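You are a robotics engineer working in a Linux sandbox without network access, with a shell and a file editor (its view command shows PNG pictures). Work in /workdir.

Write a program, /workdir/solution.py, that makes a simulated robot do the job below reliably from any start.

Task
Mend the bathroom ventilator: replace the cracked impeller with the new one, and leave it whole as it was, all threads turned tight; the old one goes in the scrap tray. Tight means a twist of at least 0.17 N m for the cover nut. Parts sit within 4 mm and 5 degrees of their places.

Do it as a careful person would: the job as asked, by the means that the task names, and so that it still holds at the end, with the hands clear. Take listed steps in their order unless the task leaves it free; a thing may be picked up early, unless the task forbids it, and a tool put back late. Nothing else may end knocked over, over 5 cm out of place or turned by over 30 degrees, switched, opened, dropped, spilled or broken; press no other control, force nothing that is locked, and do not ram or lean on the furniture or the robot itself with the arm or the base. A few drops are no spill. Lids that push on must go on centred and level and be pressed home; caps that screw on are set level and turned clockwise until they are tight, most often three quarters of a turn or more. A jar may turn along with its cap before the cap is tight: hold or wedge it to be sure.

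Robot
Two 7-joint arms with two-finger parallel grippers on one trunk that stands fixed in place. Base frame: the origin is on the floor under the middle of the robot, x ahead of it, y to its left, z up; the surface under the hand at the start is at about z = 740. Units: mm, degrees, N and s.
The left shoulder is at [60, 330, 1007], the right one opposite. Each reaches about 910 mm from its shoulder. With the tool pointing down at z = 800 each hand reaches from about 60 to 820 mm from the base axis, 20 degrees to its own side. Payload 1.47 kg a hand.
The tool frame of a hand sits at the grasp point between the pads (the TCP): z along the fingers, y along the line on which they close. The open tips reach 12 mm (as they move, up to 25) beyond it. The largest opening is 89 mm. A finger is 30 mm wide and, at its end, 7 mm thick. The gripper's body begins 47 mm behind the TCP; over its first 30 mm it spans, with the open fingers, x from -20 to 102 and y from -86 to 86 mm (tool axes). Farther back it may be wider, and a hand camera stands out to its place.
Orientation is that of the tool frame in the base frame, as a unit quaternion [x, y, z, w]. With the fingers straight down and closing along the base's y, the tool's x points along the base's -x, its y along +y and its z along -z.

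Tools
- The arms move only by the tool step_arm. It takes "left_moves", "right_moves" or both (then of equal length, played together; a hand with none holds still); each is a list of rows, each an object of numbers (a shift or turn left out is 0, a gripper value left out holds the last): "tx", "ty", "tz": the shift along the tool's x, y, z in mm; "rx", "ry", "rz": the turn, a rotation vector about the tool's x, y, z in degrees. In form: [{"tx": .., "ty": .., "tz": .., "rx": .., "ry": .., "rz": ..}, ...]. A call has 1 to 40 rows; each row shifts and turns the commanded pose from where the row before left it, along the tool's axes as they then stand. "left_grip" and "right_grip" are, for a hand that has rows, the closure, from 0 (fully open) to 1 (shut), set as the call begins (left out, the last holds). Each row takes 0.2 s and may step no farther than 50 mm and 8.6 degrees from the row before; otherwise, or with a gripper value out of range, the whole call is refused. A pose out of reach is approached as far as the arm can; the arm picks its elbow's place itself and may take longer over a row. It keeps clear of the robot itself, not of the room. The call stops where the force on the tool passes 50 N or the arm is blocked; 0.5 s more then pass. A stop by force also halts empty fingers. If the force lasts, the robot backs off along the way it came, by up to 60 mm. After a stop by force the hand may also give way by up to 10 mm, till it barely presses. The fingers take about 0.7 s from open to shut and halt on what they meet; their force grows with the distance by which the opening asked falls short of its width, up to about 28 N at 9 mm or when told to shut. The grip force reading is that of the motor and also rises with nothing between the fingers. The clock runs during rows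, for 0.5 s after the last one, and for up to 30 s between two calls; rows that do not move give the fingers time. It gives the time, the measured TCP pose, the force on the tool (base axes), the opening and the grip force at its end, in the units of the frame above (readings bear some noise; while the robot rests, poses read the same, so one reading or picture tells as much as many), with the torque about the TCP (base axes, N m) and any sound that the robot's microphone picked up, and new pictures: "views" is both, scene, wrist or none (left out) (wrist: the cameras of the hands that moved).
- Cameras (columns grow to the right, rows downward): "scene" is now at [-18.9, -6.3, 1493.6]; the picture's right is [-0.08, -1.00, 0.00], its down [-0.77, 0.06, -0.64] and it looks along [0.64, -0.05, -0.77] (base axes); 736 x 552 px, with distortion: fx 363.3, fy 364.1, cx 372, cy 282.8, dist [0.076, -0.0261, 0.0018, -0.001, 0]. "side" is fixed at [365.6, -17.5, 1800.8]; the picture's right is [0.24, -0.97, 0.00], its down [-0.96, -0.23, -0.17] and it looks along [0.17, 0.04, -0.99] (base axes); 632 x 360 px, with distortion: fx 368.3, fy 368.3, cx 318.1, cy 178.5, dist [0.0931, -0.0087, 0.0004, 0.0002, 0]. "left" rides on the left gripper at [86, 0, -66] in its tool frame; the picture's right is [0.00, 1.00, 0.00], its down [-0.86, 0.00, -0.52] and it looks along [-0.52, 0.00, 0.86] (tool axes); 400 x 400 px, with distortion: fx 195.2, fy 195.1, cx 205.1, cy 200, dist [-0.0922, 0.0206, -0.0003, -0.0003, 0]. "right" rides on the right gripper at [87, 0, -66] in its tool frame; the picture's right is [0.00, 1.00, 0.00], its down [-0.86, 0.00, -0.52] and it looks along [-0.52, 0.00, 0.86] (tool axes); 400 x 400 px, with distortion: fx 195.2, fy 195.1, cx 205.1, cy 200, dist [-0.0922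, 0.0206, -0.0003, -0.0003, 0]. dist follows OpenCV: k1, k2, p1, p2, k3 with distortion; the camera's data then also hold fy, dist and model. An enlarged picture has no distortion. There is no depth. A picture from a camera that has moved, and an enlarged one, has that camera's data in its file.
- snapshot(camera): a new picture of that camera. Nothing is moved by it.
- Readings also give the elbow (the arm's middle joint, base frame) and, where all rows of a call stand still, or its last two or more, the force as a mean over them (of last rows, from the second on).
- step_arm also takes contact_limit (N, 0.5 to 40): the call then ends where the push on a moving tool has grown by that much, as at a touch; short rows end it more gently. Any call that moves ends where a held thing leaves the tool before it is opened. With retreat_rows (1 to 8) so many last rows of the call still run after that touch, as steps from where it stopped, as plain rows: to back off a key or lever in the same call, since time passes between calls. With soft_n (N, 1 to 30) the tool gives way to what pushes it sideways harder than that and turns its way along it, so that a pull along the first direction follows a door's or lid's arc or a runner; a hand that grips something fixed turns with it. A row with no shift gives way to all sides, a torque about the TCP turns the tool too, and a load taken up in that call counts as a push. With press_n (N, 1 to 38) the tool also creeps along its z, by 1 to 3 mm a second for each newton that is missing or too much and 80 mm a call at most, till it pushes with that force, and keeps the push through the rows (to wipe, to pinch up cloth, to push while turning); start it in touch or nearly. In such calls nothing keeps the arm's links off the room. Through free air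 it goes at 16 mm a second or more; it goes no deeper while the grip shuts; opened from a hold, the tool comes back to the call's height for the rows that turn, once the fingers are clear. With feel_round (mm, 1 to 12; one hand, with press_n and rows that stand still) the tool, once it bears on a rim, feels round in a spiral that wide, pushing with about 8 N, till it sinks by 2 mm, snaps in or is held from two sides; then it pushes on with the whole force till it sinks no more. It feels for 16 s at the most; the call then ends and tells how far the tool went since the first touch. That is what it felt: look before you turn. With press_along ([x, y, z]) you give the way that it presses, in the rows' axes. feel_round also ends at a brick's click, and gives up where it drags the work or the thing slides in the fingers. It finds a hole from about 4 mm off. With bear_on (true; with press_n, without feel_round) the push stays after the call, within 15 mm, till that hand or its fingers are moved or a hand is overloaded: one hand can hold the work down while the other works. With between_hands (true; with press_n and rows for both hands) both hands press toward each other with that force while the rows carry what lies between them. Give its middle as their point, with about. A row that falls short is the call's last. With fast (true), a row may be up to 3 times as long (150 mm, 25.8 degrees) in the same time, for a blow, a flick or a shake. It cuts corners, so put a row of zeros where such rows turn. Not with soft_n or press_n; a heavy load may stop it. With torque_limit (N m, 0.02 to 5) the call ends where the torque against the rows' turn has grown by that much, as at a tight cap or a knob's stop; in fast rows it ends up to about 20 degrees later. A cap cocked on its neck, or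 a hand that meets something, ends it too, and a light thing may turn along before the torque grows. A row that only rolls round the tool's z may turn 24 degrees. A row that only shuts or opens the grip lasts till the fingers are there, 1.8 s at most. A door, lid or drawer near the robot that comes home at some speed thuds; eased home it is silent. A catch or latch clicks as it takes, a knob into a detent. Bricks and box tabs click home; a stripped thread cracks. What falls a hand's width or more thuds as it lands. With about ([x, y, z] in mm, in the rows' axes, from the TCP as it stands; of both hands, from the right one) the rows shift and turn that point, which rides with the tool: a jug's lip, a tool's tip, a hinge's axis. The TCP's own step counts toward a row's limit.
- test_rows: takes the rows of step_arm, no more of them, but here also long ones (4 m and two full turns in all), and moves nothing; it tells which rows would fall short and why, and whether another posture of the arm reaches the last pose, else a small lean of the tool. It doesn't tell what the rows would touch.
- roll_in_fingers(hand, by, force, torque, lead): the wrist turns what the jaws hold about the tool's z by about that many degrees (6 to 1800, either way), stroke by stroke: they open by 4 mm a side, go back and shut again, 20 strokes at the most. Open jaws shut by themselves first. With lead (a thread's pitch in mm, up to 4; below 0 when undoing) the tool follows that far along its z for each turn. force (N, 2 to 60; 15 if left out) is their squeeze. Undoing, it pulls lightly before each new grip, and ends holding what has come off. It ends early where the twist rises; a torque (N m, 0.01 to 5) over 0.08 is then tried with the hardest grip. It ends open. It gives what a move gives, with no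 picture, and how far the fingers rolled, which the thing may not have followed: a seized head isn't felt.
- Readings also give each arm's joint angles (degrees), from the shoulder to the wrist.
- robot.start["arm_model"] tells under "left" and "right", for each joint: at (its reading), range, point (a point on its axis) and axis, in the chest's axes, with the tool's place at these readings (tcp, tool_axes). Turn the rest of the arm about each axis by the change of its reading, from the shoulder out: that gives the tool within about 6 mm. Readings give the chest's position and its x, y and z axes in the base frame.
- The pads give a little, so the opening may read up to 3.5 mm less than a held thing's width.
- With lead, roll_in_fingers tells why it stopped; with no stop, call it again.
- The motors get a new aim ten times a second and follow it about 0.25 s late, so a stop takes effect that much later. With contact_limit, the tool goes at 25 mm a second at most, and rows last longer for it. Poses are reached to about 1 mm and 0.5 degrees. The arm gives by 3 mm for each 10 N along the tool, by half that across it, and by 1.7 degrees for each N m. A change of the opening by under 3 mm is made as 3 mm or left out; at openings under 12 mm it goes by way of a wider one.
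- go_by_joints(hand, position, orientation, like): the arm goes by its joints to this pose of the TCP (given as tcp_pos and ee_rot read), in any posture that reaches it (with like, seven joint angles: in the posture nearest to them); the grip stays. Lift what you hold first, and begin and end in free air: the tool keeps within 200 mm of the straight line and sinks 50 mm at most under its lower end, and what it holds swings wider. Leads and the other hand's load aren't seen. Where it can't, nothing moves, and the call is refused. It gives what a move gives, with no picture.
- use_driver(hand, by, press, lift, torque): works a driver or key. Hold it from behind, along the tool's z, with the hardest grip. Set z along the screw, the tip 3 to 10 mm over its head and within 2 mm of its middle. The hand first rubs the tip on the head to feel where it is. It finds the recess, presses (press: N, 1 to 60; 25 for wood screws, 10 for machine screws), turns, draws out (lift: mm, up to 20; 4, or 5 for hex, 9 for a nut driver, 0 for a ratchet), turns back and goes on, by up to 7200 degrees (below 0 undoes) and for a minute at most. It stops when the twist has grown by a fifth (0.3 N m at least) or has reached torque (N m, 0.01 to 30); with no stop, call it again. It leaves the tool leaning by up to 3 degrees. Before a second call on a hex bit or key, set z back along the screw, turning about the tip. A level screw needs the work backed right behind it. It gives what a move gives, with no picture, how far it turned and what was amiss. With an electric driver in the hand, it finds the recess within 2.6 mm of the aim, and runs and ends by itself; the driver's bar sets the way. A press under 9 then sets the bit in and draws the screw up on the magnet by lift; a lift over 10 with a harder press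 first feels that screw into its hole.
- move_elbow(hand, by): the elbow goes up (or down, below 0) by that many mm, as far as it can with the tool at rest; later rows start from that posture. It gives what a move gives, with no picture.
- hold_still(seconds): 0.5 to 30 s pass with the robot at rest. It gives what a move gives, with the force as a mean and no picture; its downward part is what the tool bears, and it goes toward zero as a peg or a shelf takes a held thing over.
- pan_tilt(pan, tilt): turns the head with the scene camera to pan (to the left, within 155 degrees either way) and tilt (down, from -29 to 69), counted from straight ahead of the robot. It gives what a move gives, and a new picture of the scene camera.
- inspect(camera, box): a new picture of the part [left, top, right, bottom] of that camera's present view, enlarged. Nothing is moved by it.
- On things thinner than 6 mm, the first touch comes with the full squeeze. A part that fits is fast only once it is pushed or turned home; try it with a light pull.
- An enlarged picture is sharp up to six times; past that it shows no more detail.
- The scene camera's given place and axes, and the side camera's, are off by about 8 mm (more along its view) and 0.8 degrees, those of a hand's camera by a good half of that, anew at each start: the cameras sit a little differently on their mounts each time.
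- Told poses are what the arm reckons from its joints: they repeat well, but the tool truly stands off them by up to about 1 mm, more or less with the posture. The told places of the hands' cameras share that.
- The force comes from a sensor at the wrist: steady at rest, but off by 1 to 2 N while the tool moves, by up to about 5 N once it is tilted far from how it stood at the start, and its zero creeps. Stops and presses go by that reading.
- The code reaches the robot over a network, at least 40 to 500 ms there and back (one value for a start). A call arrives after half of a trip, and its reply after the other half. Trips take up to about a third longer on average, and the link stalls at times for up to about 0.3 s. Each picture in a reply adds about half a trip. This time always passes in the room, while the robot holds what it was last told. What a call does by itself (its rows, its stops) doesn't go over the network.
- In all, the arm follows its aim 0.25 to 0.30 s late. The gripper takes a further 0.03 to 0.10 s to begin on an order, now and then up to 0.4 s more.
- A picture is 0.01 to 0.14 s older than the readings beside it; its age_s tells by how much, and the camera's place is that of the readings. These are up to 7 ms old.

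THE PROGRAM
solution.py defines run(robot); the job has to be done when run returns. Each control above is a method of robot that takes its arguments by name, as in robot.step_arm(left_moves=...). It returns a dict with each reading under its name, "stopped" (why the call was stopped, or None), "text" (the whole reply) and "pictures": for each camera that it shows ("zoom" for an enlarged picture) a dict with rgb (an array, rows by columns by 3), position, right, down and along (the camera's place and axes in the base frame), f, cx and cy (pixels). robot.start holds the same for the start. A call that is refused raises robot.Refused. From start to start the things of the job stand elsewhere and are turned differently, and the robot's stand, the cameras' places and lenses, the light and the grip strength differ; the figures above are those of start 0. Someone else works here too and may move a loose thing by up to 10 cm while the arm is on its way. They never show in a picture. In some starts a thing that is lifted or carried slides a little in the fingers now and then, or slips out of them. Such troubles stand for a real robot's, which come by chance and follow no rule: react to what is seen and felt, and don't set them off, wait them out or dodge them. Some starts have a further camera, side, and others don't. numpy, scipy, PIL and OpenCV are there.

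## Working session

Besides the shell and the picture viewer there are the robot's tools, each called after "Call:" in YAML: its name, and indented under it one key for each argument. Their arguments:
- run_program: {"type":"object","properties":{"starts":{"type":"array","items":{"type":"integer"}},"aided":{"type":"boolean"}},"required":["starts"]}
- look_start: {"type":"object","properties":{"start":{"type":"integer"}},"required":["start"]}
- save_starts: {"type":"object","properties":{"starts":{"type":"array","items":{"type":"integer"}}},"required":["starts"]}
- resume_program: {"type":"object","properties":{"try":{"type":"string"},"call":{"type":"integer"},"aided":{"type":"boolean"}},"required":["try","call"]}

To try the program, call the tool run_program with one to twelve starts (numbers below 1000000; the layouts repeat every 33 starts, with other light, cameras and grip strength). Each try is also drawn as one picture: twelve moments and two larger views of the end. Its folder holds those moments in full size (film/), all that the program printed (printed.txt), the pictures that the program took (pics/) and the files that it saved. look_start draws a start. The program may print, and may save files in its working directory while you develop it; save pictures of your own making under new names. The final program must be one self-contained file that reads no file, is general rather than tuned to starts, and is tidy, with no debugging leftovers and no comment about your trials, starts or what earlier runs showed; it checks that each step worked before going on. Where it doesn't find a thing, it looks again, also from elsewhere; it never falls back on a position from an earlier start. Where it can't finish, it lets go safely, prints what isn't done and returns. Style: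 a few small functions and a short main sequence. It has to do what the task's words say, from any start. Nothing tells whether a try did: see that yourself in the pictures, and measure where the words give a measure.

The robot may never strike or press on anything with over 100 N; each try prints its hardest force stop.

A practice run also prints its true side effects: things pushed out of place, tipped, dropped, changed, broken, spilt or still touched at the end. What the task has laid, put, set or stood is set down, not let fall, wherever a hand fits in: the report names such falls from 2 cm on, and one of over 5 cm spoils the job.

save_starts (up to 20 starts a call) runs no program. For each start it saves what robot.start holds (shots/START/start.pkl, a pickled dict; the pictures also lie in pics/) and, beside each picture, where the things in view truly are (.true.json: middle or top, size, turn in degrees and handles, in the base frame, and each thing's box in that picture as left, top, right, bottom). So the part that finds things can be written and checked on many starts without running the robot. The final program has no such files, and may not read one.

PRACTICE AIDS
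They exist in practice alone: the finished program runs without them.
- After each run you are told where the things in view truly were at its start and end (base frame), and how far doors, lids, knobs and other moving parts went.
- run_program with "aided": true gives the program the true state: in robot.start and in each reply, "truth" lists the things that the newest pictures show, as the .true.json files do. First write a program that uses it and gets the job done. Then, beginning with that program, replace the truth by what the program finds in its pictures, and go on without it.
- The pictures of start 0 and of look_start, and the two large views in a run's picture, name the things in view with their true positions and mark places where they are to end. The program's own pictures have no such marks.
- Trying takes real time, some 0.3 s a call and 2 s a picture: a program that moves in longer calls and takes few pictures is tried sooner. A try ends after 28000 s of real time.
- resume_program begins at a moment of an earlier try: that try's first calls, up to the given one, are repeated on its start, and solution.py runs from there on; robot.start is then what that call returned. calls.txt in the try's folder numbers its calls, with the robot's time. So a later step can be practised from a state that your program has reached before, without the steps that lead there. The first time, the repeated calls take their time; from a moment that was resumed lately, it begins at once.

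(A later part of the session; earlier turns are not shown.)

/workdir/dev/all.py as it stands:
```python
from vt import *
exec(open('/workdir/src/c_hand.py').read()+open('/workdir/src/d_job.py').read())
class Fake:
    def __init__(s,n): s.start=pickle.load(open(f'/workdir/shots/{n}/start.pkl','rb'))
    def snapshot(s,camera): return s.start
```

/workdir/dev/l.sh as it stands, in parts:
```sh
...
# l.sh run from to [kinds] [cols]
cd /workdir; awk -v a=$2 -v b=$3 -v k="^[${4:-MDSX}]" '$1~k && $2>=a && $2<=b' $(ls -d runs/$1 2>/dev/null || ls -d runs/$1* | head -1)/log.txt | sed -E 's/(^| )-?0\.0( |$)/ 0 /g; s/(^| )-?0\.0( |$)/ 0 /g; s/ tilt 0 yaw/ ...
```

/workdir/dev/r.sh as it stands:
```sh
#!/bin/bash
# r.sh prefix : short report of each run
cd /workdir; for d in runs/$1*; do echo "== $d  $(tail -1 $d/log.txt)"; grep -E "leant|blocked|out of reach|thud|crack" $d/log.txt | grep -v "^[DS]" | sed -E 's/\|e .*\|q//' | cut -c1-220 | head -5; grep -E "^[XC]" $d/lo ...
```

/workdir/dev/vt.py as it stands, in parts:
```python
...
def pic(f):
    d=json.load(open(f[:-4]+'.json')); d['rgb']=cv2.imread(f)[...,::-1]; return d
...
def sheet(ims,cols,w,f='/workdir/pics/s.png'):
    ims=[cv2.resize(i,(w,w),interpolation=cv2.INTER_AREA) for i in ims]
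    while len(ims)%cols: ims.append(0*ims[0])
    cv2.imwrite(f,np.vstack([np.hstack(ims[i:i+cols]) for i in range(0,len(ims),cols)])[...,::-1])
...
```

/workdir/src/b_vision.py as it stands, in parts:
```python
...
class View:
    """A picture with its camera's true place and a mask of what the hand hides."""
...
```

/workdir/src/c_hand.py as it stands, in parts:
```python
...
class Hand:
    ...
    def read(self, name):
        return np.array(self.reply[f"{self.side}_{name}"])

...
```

Call:
run_program:
  starts: [12,13,14,15,18,19,33,42]
  aided: true

```text
start 12: the program ran to its end; ended at 866 s after 443 calls; force stops 0; side effects: none; picture: runs/027_start12/film.png
truly, at the start (base frame, mm): new impeller middle [444.0, 28.0, 761.0], turned 128.0 degrees; inlet ring middle [645.0, 90.0, 814.0], turned -90.0 degrees; dust filter middle [645.0, 90.0, 829.0], turned -90.0 degrees; louvred cover middle [645.0, 90.0, 836.0], turned -90.0 degrees; cover nut middle [586.0, 149.0, 855.0], turned -90.0 degrees; cover nut middle [704.0, 31.0, 855.0], turned -90.0 degrees; scrap top [527.0, -144.0, 753.0], turned -1.0 degrees; letter box lock of flat 5 middle [412.0, -510.0, 1115.0], turned to 0.0 degrees (shut 0.0, open 90.0); letter box door of flat 6 middle [242.0, -496.0, 1132.0], turned to 0.0 degrees (shut 0.0, open 88.0); letter flap of flat 8 middle [242.0, -496.0, 1040.0], turned to -0.0 degrees (shut 0.0, open 80.0); letter flap of flat 6 middle [242.0, -496.0, 1165.0], turned to -0.0 degrees (shut 0.0, open 80.0); letter box door of flat 8 middle [242.0, -496.0, 1007.0], turned to 0.0 degrees (shut 0.0, open 88.0); letter box lock of flat 7 middle [412.0, -510.0, 990.0], turned to 0.0 degrees (shut 0.0, open 90.0); ventilator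 housing middle [645.0, 84.0, 807.0], turned -90.0 degrees; letter box door of flat 5 middle [512.0, -496.0, 1132.0], turned to 0.0 degrees (shut 0.0, open 88.0); letter flap of flat 7 middle [512.0, -496.0, 1040.0], turned to -0.0 degrees (shut 0.0, open 80.0)
truly, at the end (base frame, mm): new impeller middle [646.0, 88.0, 784.0], turned 128.0 degrees; inlet ring middle [645.0, 89.0, 814.0], turned -90.0 degrees; dust filter middle [643.0, 89.0, 829.0], turned -90.0 degrees; louvred cover middle [646.0, 88.0, 836.0], turned -90.0 degrees; cover nut middle [586.0, 148.0, 855.0], turned -22.0 degrees; cover nut middle [704.0, 30.0, 855.0], turned -33.0 degrees; cracked impeller middle [529.0, -147.0, 766.0], turned 179.0 degrees; scrap top [527.0, -144.0, 753.0], turned -1.0 degrees; letter box door of flat 8 middle [242.0, -496.0, 1007.0], turned to 0.0 degrees (shut 0.0, open 88.0); letter flap of flat 8 middle [242.0, -496.0, 1040.0], turned to -0.0 degrees (shut 0.0, open 80.0); letter box lock of flat 7 middle [412.0, -510.0, 990.0], turned to 0.0 degrees (shut 0.0, open 90.0); letter box door of flat 6 middle [242.0, -496.0, 1132.0], turned to 0.0 degrees (shut 0.0, open 88.0); letter box lock of flat 5 middle [412.0, -510.0, 1115.0], turned to 0.0 degrees (shut 0.0, open 90.0); letter flap of flat 6 middle [242.0, -496.0, 1165.0], turned to -0.0 degrees (shut 0.0, open 80.0); letter box door of flat 7 middle [512.0, -496.0, 1007.0], turned to 0.0 degrees (shut 0.0, open 88.0); letter flap of flat 7 middle [512.0, -496.0, 1040.0], turned to -0.0 degrees (shut 0.0, open 80.0)
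truly, parts that move: letter box lock of flat 5 turns from 0 (shut) to 90 (open) degrees: 0 at the start, 0 to 0 on the way, 0 at the end; letter box door of flat 6 turns from 0 (shut) to 88 (open) degrees: 0 at the start, 0 to 0 on the way, 0 at the end; letter flap of flat 8 turns from 0 (shut) to 80 (open) degrees: -0 at the start, -0 to -0 on the way, -0 at the end; letter flap of flat 6 turns from 0 (shut) to 80 (open) degrees: -0 at the start, -0 to -0 on the way, -0 at the end; letter box door of flat 8 turns from 0 (shut) to 88 (open) degrees: 0 at the start, 0 to 0 on the way, 0 at the end; letter box lock of flat 7 turns from 0 (shut) to 90 (open) degrees: 0 at the start, 0 to 0 on the way, 0 at the end; letter box door of flat 5 turns from 0 (shut) to 88 (open) degrees: 0 at the start, 0 to 0 on the way, 0 at the end; letter flap of flat 7 turns from 0 (shut) to 80 (open) degrees: -0 at the start, -0 to -0 on the way, -0 at the end

start 13: the program ran to its end; ended at 915 s after 427 calls; force stops 0; side effects: none; picture: runs/027_start13/film.png
truly, at the start (base frame, mm): new impeller middle [520.0, -37.0, 762.0], turned -104.0 degrees; inlet ring middle [695.0, 90.0, 814.0], turned -90.0 degrees; dust filter middle [695.0, 90.0, 829.0], turned -90.0 degrees; louvred cover middle [695.0, 90.0, 836.0], turned -90.0 degrees; cover nut middle [636.0, 149.0, 855.0], turned -90.0 degrees; cover nut middle [754.0, 31.0, 855.0], turned -90.0 degrees; scrap top [605.0, -250.0, 753.0], turned -90.0 degrees; letter box lock of flat 7 middle [462.0, -510.0, 990.0], turned to 0.0 degrees (shut 0.0, open 90.0); letter flap of flat 8 middle [292.0, -496.0, 1040.0], turned to -0.0 degrees (shut 0.0, open 80.0); letter box lock of flat 5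 middle [462.0, -510.0, 1115.0], turned to 0.0 degrees (shut 0.0, open 90.0); letter box door of flat 8 middle [292.0, -496.0, 1007.0], turned to 0.0 degrees (shut 0.0, open 88.0); letter flap of flat 7 middle [562.0, -496.0, 1040.0], turned to -0.0 degrees (shut 0.0, open 80.0); letter box door of flat 7 middle [562.0, -496.0, 1007.0], turned to 0.0 degrees (shut 0.0, open 88.0); letter box door of flat 6 middle [292.0, -496.0, 1132.0], turned to 0.0 degrees (shut 0.0, open 88.0); letter box door of flat 5 middle [562.0, -496.0, 1132.0], turned to 0.0 degrees (shut 0.0, open 88.0); scrap tray middle [605.0, -250.0, 762.0], turned -90.0 degrees
truly, at the end (base frame, mm): new impeller middle [694.0, 90.0, 784.0], turned 30.0 degrees; inlet ring middle [695.0, 90.0, 814.0], turned -89.0 degrees; dust filter middle [693.0, 90.0, 829.0], turned -90.0 degrees; louvred cover middle [696.0, 91.0, 836.0], turned -90.0 degrees; cover nut middle [635.0, 150.0, 855.0], turned -25.0 degrees; cover nut middle [753.0, 32.0, 855.0], turned -25.0 degrees; cracked impeller middle [607.0, -253.0, 766.0], turned 178.0 degrees; scrap top [605.0, -250.0, 753.0], turned -90.0 degrees; letter box door of flat 8 middle [292.0, -496.0, 1007.0], turned to 0.0 degrees (shut 0.0, open 88.0); letter flap of flat 8 middle [292.0, -496.0, 1040.0], turned to -0.0 degrees (shut 0.0, open 80.0); letter box door of flat 6 middle [292.0, -496.0, 1132.0], turned to 0.0 degrees (shut 0.0, open 88.0); letter box lock of flat 7 middle [462.0, -510.0, 990.0], turned to 0.0 degrees (shut 0.0, open 90.0); letter box lock of flat 8 middle [192.0, -510.0, 990.0], turned to 0.0 degrees (shut 0.0, open 90.0); letter box lock of flat 5 middle [462.0, -510.0, 1115.0], turned to 0.0 degrees (shut 0.0, open 90.0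); letter box door of flat 7 middle [562.0, -496.0, 1007.0], turned to 0.0 degrees (shut 0.0, open 88.0); letter flap of flat 7 middle [562.0, -496.0, 1040.0], turned to -0.0 degrees (shut 0.0, open 80.0)
truly, parts that move: letter box lock of flat 7 turns from 0 (shut) to 90 (open) degrees: 0 at the start, 0 to 0 on the way, 0 at the end; letter flap of flat 8 turns from 0 (shut) to 80 (open) degrees: -0 at the start, -0 to -0 on the way, -0 at the end; letter box lock of flat 5 turns from 0 (shut) to 90 (open) degrees: 0 at the start, 0 to 0 on the way, 0 at the end; letter box door of flat 8 turns from 0 (shut) to 88 (open) degrees: 0 at the start, 0 to 0 on the way, 0 at the end; letter flap of flat 7 turns from 0 (shut) to 80 (open) degrees: -0 at the start, -0 to -0 on the way, -0 at the end; letter box door of flat 7 turns from 0 (shut) to 88 (open) degrees: 0 at the start, 0 to 0 on the way, 0 at the end; letter box door of flat 6 turns from 0 (shut) to 88 (open) degrees: 0 at the start, 0 to 0 on the way, 0 at the end; letter box door of flat 5 turns from 0 (shut) to 88 (open) degrees: 0 at the start, 0 to 0 on the way, 0 at the end

start 14: the program ran to its end; ended at 790 s after 397 calls; force stops 0; side effects: none; picture: runs/027_start14/film.png
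truly, at the start (base frame, mm): new impeller middle [477.0, 88.0, 762.0], turned 172.0 degrees; inlet ring middle [645.0, 140.0, 814.0], turned -90.0 degrees; dust filter middle [645.0, 140.0, 829.0], turned -90.0 degrees; louvred cover middle [645.0, 140.0, 836.0], turned -90.0 degrees; cover nut middle [586.0, 199.0, 855.0], turned -90.0 degrees; cover nut middle [704.0, 81.0, 855.0], turned -90.0 degrees; scrap top [538.0, -115.0, 753.0], turned 95.0 degrees; letter box lock of flat 5 middle [412.0, -460.0, 1115.0], turned to 0.0 degrees (shut 0.0, open 90.0); letter box door of flat 6 middle [242.0, -446.0, 1132.0], turned to 0.0 degrees (shut 0.0, open 88.0); letter flap of flat 6 middle [242.0, -446.0, 1165.0], turned to -0.0 degrees (shut 0.0, open 80.0); letter flap of flat 8 middle [242.0, -446.0, 1040.0], turned to -0.0 degrees (shut 0.0, open 80.0); letter box door of flat 5 middle [512.0, -446.0, 1132.0], turned to 0.0 degrees (shut 0.0, open 88.0); letter box lock of flat 7 middle [412.0, -460.0, 990.0], turned to 0.0 degrees (shut 0.0, open 90.0); letter flap of flat 5 middle [512.0, -446.0, 1165.0], turned to -0.0 degrees (shut 0.0, open 80.0); letter box door of flat 8 middle [242.0, -446.0, 1007.0], turned to 0.0 degrees (shut 0.0, open 88.0); letter flap of flat 7 middle [512.0, -446.0, 1040.0], turned to -0.0 degrees (shut 0.0, open 80.0)
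truly, at the end (base frame, mm): new impeller middle [643.0, 140.0, 784.0], turned 35.0 degrees; inlet ring middle [645.0, 140.0, 814.0], turned -90.0 degrees; dust filter middle [647.0, 140.0, 829.0], turned -90.0 degrees; louvred cover middle [646.0, 140.0, 836.0], turned -90.0 degrees; cover nut middle [585.0, 200.0, 855.0], turned 30.0 degrees; cover nut middle [703.0, 82.0, 855.0], turned -23.0 degrees; cracked impeller middle [541.0, -117.0, 766.0], turned -179.0 degrees; scrap top [538.0, -115.0, 753.0], turned 95.0 degrees; letter box door of flat 8 middle [242.0, -446.0, 1007.0], turned to 0.0 degrees (shut 0.0, open 88.0); letter flap of flat 8 middle [242.0, -446.0, 1040.0], turned to -0.0 degrees (shut 0.0, open 80.0); letter box lock of flat 7 middle [412.0, -460.0, 990.0], turned to 0.0 degrees (shut 0.0, open 90.0); letter box door of flat 6 middle [242.0, -446.0, 1132.0], turned to 0.0 degrees (shut 0.0, open 88.0); letter box lock of flat 5 middle [412.0, -460.0, 1115.0], turned to 0.0 degrees (shut 0.0, open 90.0); letter flap of flat 6 middle [242.0, -446.0, 1165.0], turned to -0.0 degrees (shut 0.0, open 80.0); letter box door of flat 7 middle [512.0, -446.0, 1007.0], turned to 0.0 degrees (shut 0.0, open 88.0); letter flap of flat 7 middle [512.0, -446.0, 1040.0], turned to -0.0 degrees (shut 0.0, open 80.0)
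truly, parts that move: letter box lock of flat 5 turns from 0 (shut) to 90 (open) degrees: 0 at the start, 0 to 0 on the way, 0 at the end; letter box door of flat 6 turns from 0 (shut) to 88 (open) degrees: 0 at the start, 0 to 0 on the way, 0 at the end; letter flap of flat 6 turns from 0 (shut) to 80 (open) degrees: -0 at the start, -0 to -0 on the way, -0 at the end; letter flap of flat 8 turns from 0 (shut) to 80 (open) degrees: -0 at the start, -0 to -0 on the way, -0 at the end; letter box door of flat 5 turns from 0 (shut) to 88 (open) degrees: 0 at the start, 0 to 0 on the way, 0 at the end; letter box lock of flat 7 turns from 0 (shut) to 90 (open) degrees: 0 at the start, 0 to 0 on the way, 0 at the end; letter flap of flat 5 turns from 0 (shut) to 80 (open) degrees: -0 at the start, -0 to -0 on the way, -0 at the end; letter box door of flat 8 turns from 0 (shut) to 88 (open) degrees: 0 at the start, 0 to 0 on the way, 0 at the end

start 15: the program ran to its end; ended at 1059 s after 486 calls; force stops 0; side effects: none; picture: runs/027_start15/film.png
truly, at the start (base frame, mm): new impeller middle [545.0, 171.0, 762.0], turned -92.0 degrees; inlet ring middle [695.0, 140.0, 814.0], turned -90.0 degrees; dust filter middle [695.0, 140.0, 829.0], turned -90.0 degrees; louvred cover middle [695.0, 140.0, 836.0], turned -90.0 degrees; cover nut middle [636.0, 199.0, 855.0], turned -90.0 degrees; cover nut middle [754.0, 81.0, 855.0], turned -90.0 degrees; scrap top [605.0, -200.0, 753.0], turned -90.0 degrees; letter box door of flat 6 middle [292.0, -446.0, 1132.0], turned to 0.0 degrees (shut 0.0, open 88.0); letter flap of flat 6 middle [292.0, -446.0, 1165.0], turned to -0.0 degrees (shut 0.0, open 80.0); letter flap of flat 8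 middle [292.0, -446.0, 1040.0], turned to -0.0 degrees (shut 0.0, open 80.0); letter box lock of flat 5 middle [462.0, -460.0, 1115.0], turned to 0.0 degrees (shut 0.0, open 90.0); letter box door of flat 8 middle [292.0, -446.0, 1007.0], turned to 0.0 degrees (shut 0.0, open 88.0); letter box lock of flat 7 middle [462.0, -460.0, 990.0], turned to 0.0 degrees (shut 0.0, open 90.0); letter box door of flat 5 middle [562.0, -446.0, 1132.0], turned to 0.0 degrees (shut 0.0, open 88.0); letter flap of flat 5 middle [562.0, -446.0, 1165.0], turned to -0.0 degrees (shut 0.0, open 80.0); letter flap of flat 7 middle [562.0, -446.0, 1040.0], turned to -0.0 degrees (shut 0.0, open 80.0)
truly, at the end (base frame, mm): new impeller middle [696.0, 139.0, 784.0], turned 126.0 degrees; inlet ring middle [695.0, 139.0, 814.0], turned -90.0 degrees; dust filter middle [696.0, 139.0, 829.0], turned -86.0 degrees; louvred cover middle [696.0, 139.0, 836.0], turned -90.0 degrees; cover nut middle [636.0, 198.0, 855.0], turned 18.0 degrees; cover nut middle [754.0, 80.0, 855.0], turned -31.0 degrees; cracked impeller middle [606.0, -202.0, 766.0], turned -179.0 degrees; scrap top [605.0, -200.0, 753.0], turned -90.0 degrees; letter box door of flat 8 middle [292.0, -446.0, 1007.0], turned to 0.0 degrees (shut 0.0, open 88.0); letter flap of flat 8 middle [292.0, -446.0, 1040.0], turned to -0.0 degrees (shut 0.0, open 80.0); letter box door of flat 6 middle [292.0, -446.0, 1132.0], turned to 0.0 degrees (shut 0.0, open 88.0); letter flap of flat 6 middle [292.0, -446.0, 1165.0], turned to -0.0 degrees (shut 0.0, open 80.0); letter box lock of flat 7 middle [462.0, -460.0, 990.0], turned to 0.0 degrees (shut 0.0, open 90.0); letter box lock of flat 8 middle [192.0, -460.0, 990.0], turned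 to 0.0 degrees (shut 0.0, open 90.0); letter box lock of flat 5 middle [462.0, -460.0, 1115.0], turned to 0.0 degrees (shut 0.0, open 90.0); letter box lock of flat 6 middle [192.0, -460.0, 1115.0], turned to 0.0 degrees (shut 0.0, open 90.0)
truly, parts that move: letter box door of flat 6 turns from 0 (shut) to 88 (open) degrees: 0 at the start, 0 to 0 on the way, 0 at the end; letter flap of flat 6 turns from 0 (shut) to 80 (open) degrees: -0 at the start, -0 to -0 on the way, -0 at the end; letter flap of flat 8 turns from 0 (shut) to 80 (open) degrees: -0 at the start, -0 to -0 on the way, -0 at the end; letter box lock of flat 5 turns from 0 (shut) to 90 (open) degrees: 0 at the start, 0 to 0 on the way, 0 at the end; letter box door of flat 8 turns from 0 (shut) to 88 (open) degrees: 0 at the start, 0 to 0 on the way, 0 at the end; letter box lock of flat 7 turns from 0 (shut) to 90 (open) degrees: 0 at the start, 0 to 0 on the way, 0 at the end; letter box door of flat 5 turns from 0 (shut) to 88 (open) degrees: 0 at the start, 0 to 0 on the way, 0 at the end; letter flap of flat 5 turns from 0 (shut) to 80 (open) degrees: -0 at the start, -0 to -0 on the way, -0 at the end
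take off spinner cap: the spinner cap slipped out of the fingers
put on near cover nut: the near cover nut slipped out of the fingers

start 18: the program ran to its end; ended at 917 s after 448 calls; force stops 0; side effects: none; picture: runs/027_start18/film.png
truly, at the start (base frame, mm): new impeller middle [392.0, 82.0, 753.0], turned -1.0 degrees; inlet ring middle [645.0, 90.0, 814.0], turned -90.0 degrees; dust filter middle [645.0, 90.0, 829.0], turned -90.0 degrees; louvred cover middle [645.0, 90.0, 836.0], turned -90.0 degrees; cover nut middle [586.0, 149.0, 855.0], turned -90.0 degrees; cover nut middle [704.0, 31.0, 855.0], turned -90.0 degrees; scrap top [489.0, -166.0, 753.0], turned -14.0 degrees; scrap tray middle [489.0, -166.0, 762.0], turned -14.0 degrees; ventilator housing middle [645.0, 84.0, 807.0], turned -90.0 degrees; letter box door of flat 7 middle [512.0, -496.0, 1007.0], turned to 0.0 degrees (shut 0.0, open 88.0); letter flap of flat 7 middle [512.0, -496.0, 1040.0], turned to -0.0 degrees (shut 0.0, open 80.0); work board middle [615.0, 90.0, 744.0], turned -90.0 degrees; letter box lock of flat 7 middle [412.0, -510.0, 990.0], turned to 0.0 degrees (shut 0.0, open 90.0); letter box door of flat 5 middle [512.0, -496.0, 1132.0], turned to 0.0 degrees (shut 0.0, open 88.0); letter box lock of flat 5 middle [412.0, -510.0, 1115.0], turned to 0.0 degrees (shut 0.0, open 90.0); letter flap of flat 5 middle [512.0, -496.0, 1165.0], turned to -0.0 degrees (shut 0.0, open 80.0)
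truly, at the end (base frame, mm): new impeller middle [644.0, 90.0, 784.0], turned -1.0 degrees; inlet ring middle [646.0, 88.0, 814.0], turned -78.0 degrees; dust filter middle [645.0, 88.0, 829.0], turned -90.0 degrees; louvred cover middle [644.0, 90.0, 836.0], turned -91.0 degrees; cover nut middle [587.0, 149.0, 855.0], turned -95.0 degrees; cover nut middle [704.0, 30.0, 855.0], turned 86.0 degrees; cracked impeller middle [491.0, -167.0, 766.0], turned 176.0 degrees; scrap top [489.0, -166.0, 753.0], turned -14.0 degrees; letter box door of flat 8 middle [242.0, -496.0, 1007.0], turned to 0.0 degrees (shut 0.0, open 88.0); letter flap of flat 8 middle [242.0, -496.0, 1040.0], turned to -0.0 degrees (shut 0.0, open 80.0); letter box lock of flat 7 middle [412.0, -510.0, 990.0], turned to 0.0 degrees (shut 0.0, open 90.0); letter box door of flat 6 middle [242.0, -496.0, 1132.0], turned to 0.0 degrees (shut 0.0, open 88.0); letter flap of flat 6 middle [242.0, -496.0, 1165.0], turned to -0.0 degrees (shut 0.0, open 80.0); letter box door of flat 7 middle [512.0, -496.0, 1007.0], turned to 0.0 degrees (shut 0.0, open 88.0); letter flap of flat 7 middle [512.0, -496.0, 1040.0], turned to -0.0 degrees (shut 0.0, open 80.0); letter box lock of flat 8 middle [142.0, -510.0, 990.0], turned to 0.0 degrees (shut 0.0, open 90.0)
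truly, parts that move: letter box door of flat 7 turns from 0 (shut) to 88 (open) degrees: 0 at the start, 0 to 0 on the way, 0 at the end; letter flap of flat 7 turns from 0 (shut) to 80 (open) degrees: -0 at the start, -0 to -0 on the way, -0 at the end; letter box lock of flat 7 turns from 0 (shut) to 90 (open) degrees: 0 at the start, 0 to 0 on the way, 0 at the end; letter box door of flat 5 turns from 0 (shut) to 88 (open) degrees: 0 at the start, 0 to 0 on the way, 0 at the end; letter box lock of flat 5 turns from 0 (shut) to 90 (open) degrees: 0 at the start, 0 to 0 on the way, 0 at the end; letter flap of flat 5 turns from 0 (shut) to 80 (open) degrees: -0 at the start, -0 to -0 on the way, -0 at the end; letter box door of flat 8 turns from 0 (shut) to 88 (open) degrees: 0 at the start, 0 to 0 on the way, 0 at the end; letter flap of flat 8 turns from 0 (shut) to 80 (open) degrees: -0 at the start, -0 to -0 on the way, -0 at the end
put on inlet ring: the inlet ring slipped out of the fingers

start 19: the program ran to its end; ended at 967 s after 461 calls; force stops 0; side effects: none; picture: runs/027_start19/film.png
truly, at the start (base frame, mm): new impeller middle [524.0, 47.0, 762.0], turned -130.0 degrees; inlet ring middle [695.0, 140.0, 814.0], turned -90.0 degrees; dust filter middle [695.0, 140.0, 829.0], turned -90.0 degrees; louvred cover middle [695.0, 140.0, 836.0], turned -90.0 degrees; cover nut middle [636.0, 199.0, 855.0], turned -90.0 degrees; cover nut middle [754.0, 81.0, 855.0], turned -90.0 degrees; scrap top [605.0, -200.0, 753.0], turned -90.0 degrees; scrap tray middle [605.0, -200.0, 762.0], turned -90.0 degrees; letter box door of flat 7 middle [562.0, -446.0, 1007.0], turned to 0.0 degrees (shut 0.0, open 88.0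); letter flap of flat 7 middle [562.0, -446.0, 1040.0], turned to -0.0 degrees (shut 0.0, open 80.0); letter box lock of flat 7 middle [462.0, -460.0, 990.0], turned to 0.0 degrees (shut 0.0, open 90.0); letter box door of flat 5 middle [562.0, -446.0, 1132.0], turned to 0.0 degrees (shut 0.0, open 88.0); letter box lock of flat 5 middle [462.0, -460.0, 1115.0], turned to 0.0 degrees (shut 0.0, open 90.0); letter flap of flat 5 middle [562.0, -446.0, 1165.0], turned to -0.0 degrees (shut 0.0, open 80.0); ventilator housing middle [695.0, 134.0, 807.0], turned -90.0 degrees; work board middle [665.0, 140.0, 744.0], turned -90.0 degrees
truly, at the end (base frame, mm): new impeller middle [695.0, 138.0, 784.0], turned 95.0 degrees; inlet ring middle [696.0, 140.0, 814.0], turned -90.0 degrees; dust filter middle [697.0, 140.0, 829.0], turned -90.0 degrees; louvred cover middle [696.0, 138.0, 836.0], turned -90.0 degrees; cover nut middle [636.0, 199.0, 855.0], turned 33.0 degrees; cover nut middle [754.0, 80.0, 855.0], turned -20.0 degrees; cracked impeller middle [607.0, -203.0, 766.0], turned -180.0 degrees; scrap top [605.0, -200.0, 753.0], turned -90.0 degrees; letter box door of flat 8 middle [292.0, -446.0, 1007.0], turned to 0.0 degrees (shut 0.0, open 88.0); letter flap of flat 8 middle [292.0, -446.0, 1040.0], turned to -0.0 degrees (shut 0.0, open 80.0); letter box door of flat 6 middle [292.0, -446.0, 1132.0], turned to 0.0 degrees (shut 0.0, open 88.0); letter flap of flat 6 middle [292.0, -446.0, 1165.0], turned to -0.0 degrees (shut 0.0, open 80.0); letter box lock of flat 7 middle [462.0, -460.0, 990.0], turned to 0.0 degrees (shut 0.0, open 90.0); letter box lock of flat 8 middle [192.0, -460.0, 990.0], turned to 0.0 degrees (shut 0.0, open 90.0); letter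 box lock of flat 5 middle [462.0, -460.0, 1115.0], turned to 0.0 degrees (shut 0.0, open 90.0); letter box lock of flat 6 middle [192.0, -460.0, 1115.0], turned to 0.0 degrees (shut 0.0, open 90.0)
truly, parts that move: letter box door of flat 7 turns from 0 (shut) to 88 (open) degrees: 0 at the start, 0 to 0 on the way, 0 at the end; letter flap of flat 7 turns from 0 (shut) to 80 (open) degrees: -0 at the start, -0 to -0 on the way, -0 at the end; letter box lock of flat 7 turns from 0 (shut) to 90 (open) degrees: 0 at the start, 0 to 0 on the way, 0 at the end; letter box door of flat 5 turns from 0 (shut) to 88 (open) degrees: 0 at the start, 0 to 0 on the way, 0 at the end; letter box lock of flat 5 turns from 0 (shut) to 90 (open) degrees: 0 at the start, 0 to 0 on the way, 0 at the end; letter flap of flat 5 turns from 0 (shut) to 80 (open) degrees: -0 at the start, -0 to -0 on the way, -0 at the end; letter box door of flat 8 turns from 0 (shut) to 88 (open) degrees: 0 at the start, 0 to 0 on the way, 0 at the end; letter flap of flat 8 turns from 0 (shut) to 80 (open) degrees: -0 at the start, -0 to -0 on the way, -0 at the end
take off inlet ring: there is no room for the inlet ring

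start 33: the program ran to its end; ended at 802 s after 422 calls; force stops 0; side effects: none; picture: runs/027_start33/film.png
truly, at the start (base frame, mm): new impeller middle [461.0, -47.0, 762.0], turned 14.0 degrees; inlet ring middle [645.0, 90.0, 814.0], turned -90.0 degrees; dust filter middle [645.0, 90.0, 829.0], turned -90.0 degrees; louvred cover middle [645.0, 90.0, 836.0], turned -90.0 degrees; cover nut middle [586.0, 149.0, 855.0], turned -90.0 degrees; cover nut middle [704.0, 31.0, 855.0], turned -90.0 degrees; scrap top [555.0, -250.0, 753.0], turned -90.0 degrees; scrap tray middle [555.0, -250.0, 762.0], turned -90.0 degrees; ventilator housing middle [645.0, 84.0, 807.0], turned -90.0 degrees; work board middle [615.0, 90.0, 744.0], turned -90.0 degrees; letter flap of flat 7 middle [512.0, -496.0, 1040.0], turned to -0.0 degrees (shut 0.0, open 80.0); letter box door of flat 7 middle [512.0, -496.0, 1007.0], turned to 0.0 degrees (shut 0.0, open 88.0); letter box door of flat 5 middle [512.0, -496.0, 1132.0], turned to 0.0 degrees (shut 0.0, open 88.0); letter box lock of flat 5 middle [412.0, -510.0, 1115.0], turned to 0.0 degrees (shut 0.0, open 90.0); letter box lock of flat 7 middle [412.0, -510.0, 990.0], turned to 0.0 degrees (shut 0.0, open 90.0); letter flap of flat 8 middle [242.0, -496.0, 1040.0], turned to -0.0 degrees (shut 0.0, open 80.0)
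truly, at the end (base frame, mm): new impeller middle [646.0, 91.0, 784.0], turned -121.0 degrees; inlet ring middle [646.0, 89.0, 814.0], turned -90.0 degrees; dust filter middle [648.0, 89.0, 829.0], turned -89.0 degrees; louvred cover middle [646.0, 89.0, 836.0], turned -90.0 degrees; cover nut middle [586.0, 149.0, 855.0], turned -20.0 degrees; cover nut middle [704.0, 30.0, 855.0], turned 44.0 degrees; cracked impeller middle [556.0, -251.0, 766.0], turned 176.0 degrees; scrap top [555.0, -250.0, 753.0], turned -90.0 degrees; letter box door of flat 8 middle [242.0, -496.0, 1007.0], turned to 0.0 degrees (shut 0.0, open 88.0); letter flap of flat 8 middle [242.0, -496.0, 1040.0], turned to -0.0 degrees (shut 0.0, open 80.0); letter box lock of flat 7 middle [412.0, -510.0, 990.0], turned to 0.0 degrees (shut 0.0, open 90.0); letter box door of flat 6 middle [242.0, -496.0, 1132.0], turned to 0.0 degrees (shut 0.0, open 88.0); letter flap of flat 6 middle [242.0, -496.0, 1165.0], turned to -0.0 degrees (shut 0.0, open 80.0); letter box door of flat 7 middle [512.0, -496.0, 1007.0], turned to 0.0 degrees (shut 0.0, open 88.0); letter flap of flat 7 middle [512.0, -496.0, 1040.0], turned to -0.0 degrees (shut 0.0, open 80.0); letter box lock of flat 8 middle [142.0, -510.0, 990.0], turned to 0.0 degrees (shut 0.0, open 90.0)
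truly, parts that move: letter flap of flat 7 turns from 0 (shut) to 80 (open) degrees: -0 at the start, -0 to -0 on the way, -0 at the end; letter box door of flat 7 turns from 0 (shut) to 88 (open) degrees: 0 at the start, 0 to 0 on the way, 0 at the end; letter box door of flat 5 turns from 0 (shut) to 88 (open) degrees: 0 at the start, 0 to 0 on the way, 0 at the end; letter box lock of flat 5 turns from 0 (shut) to 90 (open) degrees: 0 at the start, 0 to 0 on the way, 0 at the end; letter box lock of flat 7 turns from 0 (shut) to 90 (open) degrees: 0 at the start, 0 to 0 on the way, 0 at the end; letter flap of flat 8 turns from 0 (shut) to 80 (open) degrees: -0 at the start, -0 to -0 on the way, -0 at the end; letter box door of flat 8 turns from 0 (shut) to 88 (open) degrees: 0 at the start, 0 to 0 on the way, 0 at the end; letter box door of flat 6 turns from 0 (shut) to 88 (open) degrees: 0 at the start, 0 to 0 on the way, 0 at the end

start 42: the program ran to its end; ended at 849 s after 445 calls; force stops 0; side effects: none; picture: runs/027_start42/film.png
truly, at the start (base frame, mm): new impeller middle [471.0, 81.0, 762.0], turned -64.0 degrees; inlet ring middle [645.0, 40.0, 814.0], turned -90.0 degrees; dust filter middle [645.0, 40.0, 829.0], turned -90.0 degrees; louvred cover middle [645.0, 40.0, 836.0], turned -90.0 degrees; cover nut middle [586.0, 99.0, 855.0], turned -90.0 degrees; cover nut middle [704.0, -19.0, 855.0], turned -90.0 degrees; scrap top [555.0, -300.0, 753.0], turned -90.0 degrees; letter flap of flat 7 middle [512.0, -546.0, 1040.0], turned to -0.0 degrees (shut 0.0, open 80.0); letter box lock of flat 5 middle [412.0, -560.0, 1115.0], turned to 0.0 degrees (shut 0.0, open 90.0); letter box door of flat 5 middle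 [512.0, -546.0, 1132.0], turned to 0.0 degrees (shut 0.0, open 88.0); scrap tray middle [555.0, -300.0, 762.0], turned -90.0 degrees; letter box door of flat 7 middle [512.0, -546.0, 1007.0], turned to 0.0 degrees (shut 0.0, open 88.0); letter box lock of flat 7 middle [412.0, -560.0, 990.0], turned to 0.0 degrees (shut 0.0, open 90.0); letter flap of flat 5 middle [512.0, -546.0, 1165.0], turned to -0.0 degrees (shut 0.0, open 80.0); letter flap of flat 8 middle [242.0, -546.0, 1040.0], turned to -0.0 degrees (shut 0.0, open 80.0); letter box door of flat 6 middle [242.0, -546.0, 1132.0], turned to 0.0 degrees (shut 0.0, open 88.0)
truly, at the end (base frame, mm): new impeller middle [645.0, 39.0, 784.0], turned 159.0 degrees; inlet ring middle [644.0, 39.0, 814.0], turned -88.0 degrees; dust filter middle [645.0, 38.0, 829.0], turned -91.0 degrees; louvred cover middle [645.0, 39.0, 836.0], turned -90.0 degrees; cover nut middle [585.0, 99.0, 855.0], turned -24.0 degrees; cover nut middle [703.0, -19.0, 855.0], turned -1.0 degrees; cracked impeller middle [556.0, -301.0, 766.0], turned 174.0 degrees; scrap top [555.0, -300.0, 753.0], turned -90.0 degrees; letter box door of flat 8 middle [242.0, -546.0, 1007.0], turned to 0.0 degrees (shut 0.0, open 88.0); letter flap of flat 8 middle [242.0, -546.0, 1040.0], turned to -0.0 degrees (shut 0.0, open 80.0); letter box lock of flat 7 middle [412.0, -560.0, 990.0], turned to 0.0 degrees (shut 0.0, open 90.0); letter box door of flat 6 middle [242.0, -546.0, 1132.0], turned to 0.0 degrees (shut 0.0, open 88.0); letter box lock of flat 5 middle [412.0, -560.0, 1115.0], turned to 0.0 degrees (shut 0.0, open 90.0); letter flap of flat 6 middle [242.0, -546.0, 1165.0], turned to -0.0 degrees (shut 0.0, open 80.0); letter box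 door of flat 7 middle [512.0, -546.0, 1007.0], turned to 0.0 degrees (shut 0.0, open 88.0); letter flap of flat 7 middle [512.0, -546.0, 1040.0], turned to -0.0 degrees (shut 0.0, open 80.0)
truly, parts that move: letter flap of flat 7 turns from 0 (shut) to 80 (open) degrees: -0 at the start, -0 to -0 on the way, -0 at the end; letter box lock of flat 5 turns from 0 (shut) to 90 (open) degrees: 0 at the start, 0 to 0 on the way, 0 at the end; letter box door of flat 5 turns from 0 (shut) to 88 (open) degrees: 0 at the start, 0 to 0 on the way, 0 at the end; letter box door of flat 7 turns from 0 (shut) to 88 (open) degrees: 0 at the start, 0 to 0 on the way, 0 at the end; letter box lock of flat 7 turns from 0 (shut) to 90 (open) degrees: 0 at the start, 0 to 0 on the way, 0 at the end; letter flap of flat 5 turns from 0 (shut) to 80 (open) degrees: -0 at the start, -0 to -0 on the way, -0 at the end; letter flap of flat 8 turns from 0 (shut) to 80 (open) degrees: -0 at the start, -0 to -0 on the way, -0 at the end; letter box door of flat 6 turns from 0 (shut) to 88 (open) degrees: 0 at the start, 0 to 0 on the way, 0 at the end
```

```bash
cd /workdir; dev/r.sh 027
```

```text
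== runs/027_start12  END real 1192
C 1.29 1.25 0.79 -0.38 -0.44 -0.02 645.41 88.82 809.00 -90.11 0.00 0.00
 | . | .. | . | . | . | ........ | ..........
== runs/027_start13  END real 1224
C -3.42 1.65 7.25 -0.02 0.16 0.24 695.69 89.95 809.00 -90.00 0.00 0.00
 | . | .. | . | . | . | . | ...
== runs/027_start14  END real 1054
C 0.03 -2.24 1.02 0.39 0.03 -0.31 645.02 139.98 809.00 -90.04 0.00 0.00
 | . | . | . | . | . | . | ..
== runs/027_start15  END real 1405
C 0.78 -0.12 -12.53 -0.18 -0.27 -0.34 695.36 139.91 809.00 -89.89 0.00 0.00
X 211 the spinner cap slipped out of the fingers
X 358 the near cover nut slipped out of the fingers
 | .. | .. | . | . | . | ..... | ..
== runs/027_start18  END real 1230
C 0.87 -4.10 -0.43 -0.30 -0.11 -0.09 644.90 90.02 809.00 -90.11 0.00 0.00
X 273 the inlet ring slipped out of the fingers
 | . | .. | . | . | . | . | .
== runs/027_start19  END real 1291
C 1.74 1.06 -1.39 0.00 -0.01 0.62 695.06 140.08 809.00 -90.04 0.00 0.00
X 171 there is no room for the inlet ring
 | ....... | . | . | . | ... | . | .
== runs/027_start33  END real 1100
C 1.14 -3.46 -5.15 -0.31 -0.09 -0.04 644.78 90.22 809.00 -89.99 0.00 0.00
 | . | .. | . | . | . | . | ..
== runs/027_start42  END real 1142
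C 3.59 1.56 -8.41 -0.15 0.52 -0.12 645.57 39.65 809.00 -89.92 0.00 0.00
 | . | . | . | . | . | ..... | ...
```

```bash
cd /workdir; awk '/^S .* tighten/{p=1} /^S .* push_back/{p=0} p' runs/027_start18/log.txt | grep -E "^S|^D.*nut|l tighten @" | sed -E 's/\|d .*\|true/|true/; s/\|q [-0-9 ]+//; s/\(left hand\): the//; s/ l tighten @//' | cut -c1-170
```

```text
S 360 tighten ['near cover nut'] real 928
D 364 near cover nut 0.69 566.3 158.2 853.0 -90.1 -0.0 -0.0 |true 567 158 861 tilt 0 yaw -81.0 err -0.7 0.2 0.0 0.3s
M 369 723 566.4 157.9 852.5 -174.3 0.1 -0.0 |e 0.2 -0.3 0.4 -0.5 |F 0.1 1.4 2.0 |T -0.01 |w 23.6 
M 372 731 566.1 157.8 851.0 -173.9 0.1 -0.0 |e -0.1 -0.4 -0.3 -0.2 |F 0.0 1.3 0.0 |T -0.02 |w 24.7 
M 375 740 566.3 158.0 850.5 -173.9 0.1 -0.2 |e 0.1 -0.2 0.1 -0.2 |F 0.4 0.9 -0.2 |T -0.02 |w 24.3 
M 378 749 565.9 158.0 849.5 -174.3 -0.1 0.0 |e -0.4 -0.2 -0.1 -0.5 |F -2.8 -0.7 3.2 |T 0.00 |w 24.3 
M 381 758 566.0 157.8 847.8 -174.5 -0.1 0.0 |e -0.3 -0.4 -0.9 -0.8 |F 1.2 2.2 -0.4 |T 0.00 |w 24.7 
M 384 766 565.4 157.9 847.0 -174.5 -0.0 0.0 |e -0.9 -0.3 -0.8 -0.8 |F -3.6 -0.8 -0.4 |T 0.00 |w 23.9 
M 387 776 566.6 158.3 846.3 -171.3 -0.0 0.0 |e 0.3 0.1 -0.7 2.5 |F -0.4 0.0 -0.4 |T -0.11 |w 24.3 in row 13  torque grew by the amount asked; the com 
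M 390 784 566.2 158.3 846.3 120.8 -0.1 0.1 |e -0.1 0.1 -0.7 14.5 |F -0.5 0.9 -0.4 |T -0.22 |w 23.6 in row 6  torque grew by the amount asked; the comm 
D 393 near cover nut 0.66 566.6 157.8 847.0 -90.1 0.0 -0.0 |true 566 158 855 tilt 0 yaw -94.0 err 0.6 -0.2 0.0 0.4s
S 393 tighten ['far cover nut'] real 1051
D 399 far cover nut 0.64 684.1 40.6 853.0 -90.1 -0.0 -0.0 |true 684 40 861 tilt 0 yaw -10.0 err 0.1 0.6 -0.0 0.4s
M 404 815 683.9 40.5 851.1 -180.3 -0.2 -0.0 |e -0.2 -0.1 -1.0 -0.5 |F -0.7 0.0 -0.4 |T 0.00 |w 23.9 
M 407 824 683.5 40.2 850.8 -180.3 -0.0 0.0 |e -0.6 -0.4 -0.5 -0.5 |F -0.6 1.1 -0.3 |T 0.00 |w 24.7 
M 410 833 684.1 40.1 851.2 -180.6 -0.1 0.1 |e -0.0 -0.5 0.8 -0.7 |F -3.2 -0.9 2.7 |T 0.00 |w 23.9 
M 413 842 684.2 40.4 849.8 -180.3 0.0 -0.1 |e 0.1 -0.3 0.2 -0.5 |F 1.1 -3.0 -0.2 |T 0.01 |w 24.7 
M 416 852 684.2 40.1 849.4 -180.3 -0.0 0.0 |e 0.1 -0.5 0.7 -0.5 |F 0.1 2.3 1.1 |T -0.03 |w 24.7 
M 419 860 684.7 39.9 848.8 -180.3 0.0 -0.2 |e 0.6 -0.7 1.0 -0.5 |F 3.5 -1.5 0.7 |T 0.00 |w 23.9 
M 422 869 683.9 40.1 846.9 -179.9 -0.2 -0.3 |e -0.2 -0.6 -0.1 -0.0 |F -0.9 1.2 -0.3 |T -0.05 |w 24.7 
M 425 878 683.5 41.0 845.9 -121.2 -0.0 0.0 |e -0.6 0.4 -1.1 58.7 |F -1.9 0.4 0.3 |T -0.22 |w 23.6 in row 12  torque grew by the amount asked; the com 
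M 428 885 682.9 37.7 847.1 120.3 -0.1 0.2 |e -1.1 -2.9 0.1 20.1 |F -1.0 0.4 -0.4 |T -0.08 |w 23.9 in row 4  torque grew by the amount asked; the comm 
D 431 far cover nut 0.61 682.9 37.9 847.0 -90.1 -0.0 0.0 |true 682 38 855 tilt 0 yaw 86.0 err 0.9 -0.1 0.0 0.5s
```

```bash
cd /workdir; grep -E "set_down/lower" runs/027_start19/log.txt | cut -c1-70; ls runs/027_start19/pics | sed -n '1,400p' | grep png | tr '\n' ' ' | cut -c1-900; grep -n -E "^ *1(69|7[0-4])[ :.]" runs/027_start19/calls.txt | cut -c1-140
```

```text
M 37 84 l set_down/lower @ 563.7 342.4 749.3 45.0 -0.2 0.3 |e -0.9 0.1
M 89 202 l set_down/lower @ 656.5 342.2 749.4 -90.0 -0.2 0.3 |e -0.0 0
M 131 306 l set_down/lower @ 448.6 155.8 740.4 -90.2 0.2 0.5 |e 0.4 -0
M 148 335 l set_down/lower @ 392.5 267.4 740.6 -90.1 -0.1 0.1 |e 0.1 -
M 165 364 l set_down/lower @ 418.8 71.9 739.3 -90.4 -0.2 0.1 |e 0.4 1.
M 187 402 l set_down/lower @ 390.4 520.5 740.1 -90.2 -0.2 0.2 |e -0.0 
M 213 457 l set_down/lower @ 725.0 383.0 748.9 44.9 0.2 0.3 |e 0.2 -0.
M 230 486 l set_down/lower @ 604.4 -201.7 749.2 -44.3 -0.2 -0.0 |e 0.1
000_left.png 000_right.png 000_scene.png 000_side.png 009_left.png 012_left.png 014_left.png 017_left.png 019_left.png 022_left.png 025_left.png 027_left.png 030_left.png 032_left.png 035_zoom.png 044_zoom.png 052_left.png 054_zoom.png 067_left.png 069_left.png 072_left.png 074_zoom.png 110_zoom.png 117_left.png 119_left.png 122_zoom.png 160_zoom.png 166_left.png 168_left.png 171_zoom.png 178_zoom.png 185_left.png 187_left.png 189_zoom.png 197_zoom.png 206_left.png 208_left.png 211_left.png 213_zoom.png 221_zoom.png 229_left.png 231_left.png 234_zoom.png 249_zoom.png 255_left.png 258_zoom.png 265_left.png 267_zoom.png 274_left.png 275_zoom.png 277_zoom.png 284_left.png 286_zoom.png 298_zoom.png 300_zoom.png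 308_left.png 310_zoom.png 315_zoom.png 317_zoom.png 326_zoom.png 333_left.png 335_zoom.png 342_zoom.png 344_zoom.png 351_left.png 353_zoom.png 358_zoom.png 361_zoom.png 363_left.png 3
169:169 372.1 s go_by_joints
170:170 374.3 s step_arm
171:171 374.5 s snapshot
172:172 375.7 s step_arm
173:173 375.9 s snapshot
174:174 379.4 s step_arm
```

```bash
cd /workdir; cat > dev/nuts.py <<'EOF'
import sys,glob,re
for p in sys.argv[1:]:
  for d in sorted(glob.glob(f'/workdir/runs/{p}*')):
    out=[]
    for seg in re.split(r'\nS ',open(d+'/log.txt').read()):
        if ' tighten [' not in seg.split('\n')[0]: continue
        y=[float(x) for x in re.findall(r'\nD \d+ \w+ cover nut.* yaw (\S+)',seg)]
        L=[l for l in seg.split('\n') if 'l tighten @' in l]
        out.append(('%3d '%((y[0]-y[-1])%360) if y else '')+''.join('T' if 'torque' in l else '.' for l in L))
    print(d[14:],' | '.join('%-16s'%o for o in out))
EOF
python3 dev/nuts.py 024 025 027; cd dev; cat > t23.py <<'EOF'
from all import *
ims=[]
for n in (206,208):
    v=View(pic(f'/workdir/runs/027_start19/pics/{n}_left.png'),np.zeros(6));im=np.uint8(v.rgb);ims.append(im.copy());im[v.slopes[...,0]+v.slopes[...,2]>.03**2]=(255,0,255);ims.append(im)
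sheet(ims[:2],2,600)
EOF
python3 t23.py
```

```text
024_start1  19 ......TT     |  13 ......TT    
024_start16  12 ......T..T   |  14 ......TT    
024_start17  16 ......TT     |  15 ......TT    
024_start7  13 ......T.T    |  13 ......TT    
025_start10  13 ......TT     |  18 ......TT    
025_start11  19 ......T.T    |  15 ......TT    
025_start2  13 ......TT     |  12 ......TT    
025_start3  12 ......T.T    |  17 ......TT    
025_start4  14 ......TT     |  15 ......T.T   
025_start5  14 .......T..T  |  14 ......T...T 
025_start6  16 ......T.T    |  14 ......T.T   
025_start8  13 .......T.T   |  17 ......TT    
027_start12  13 ......TT     |  16 .......TT   
027_start13  18 ......TT     |  14 ......TT    
027_start14  16 .......TT    |  13 ......TT    
027_start15  17 ......TT     |  13 ......TT    
027_start18  13 ......TT     | 264 .......TT   
027_start19  13 .......T.T   |  13 ......TT    
027_start33  13 ......TT     |  12 ......TT    
027_start42  13 ......TT     |  12 ......TT    
```

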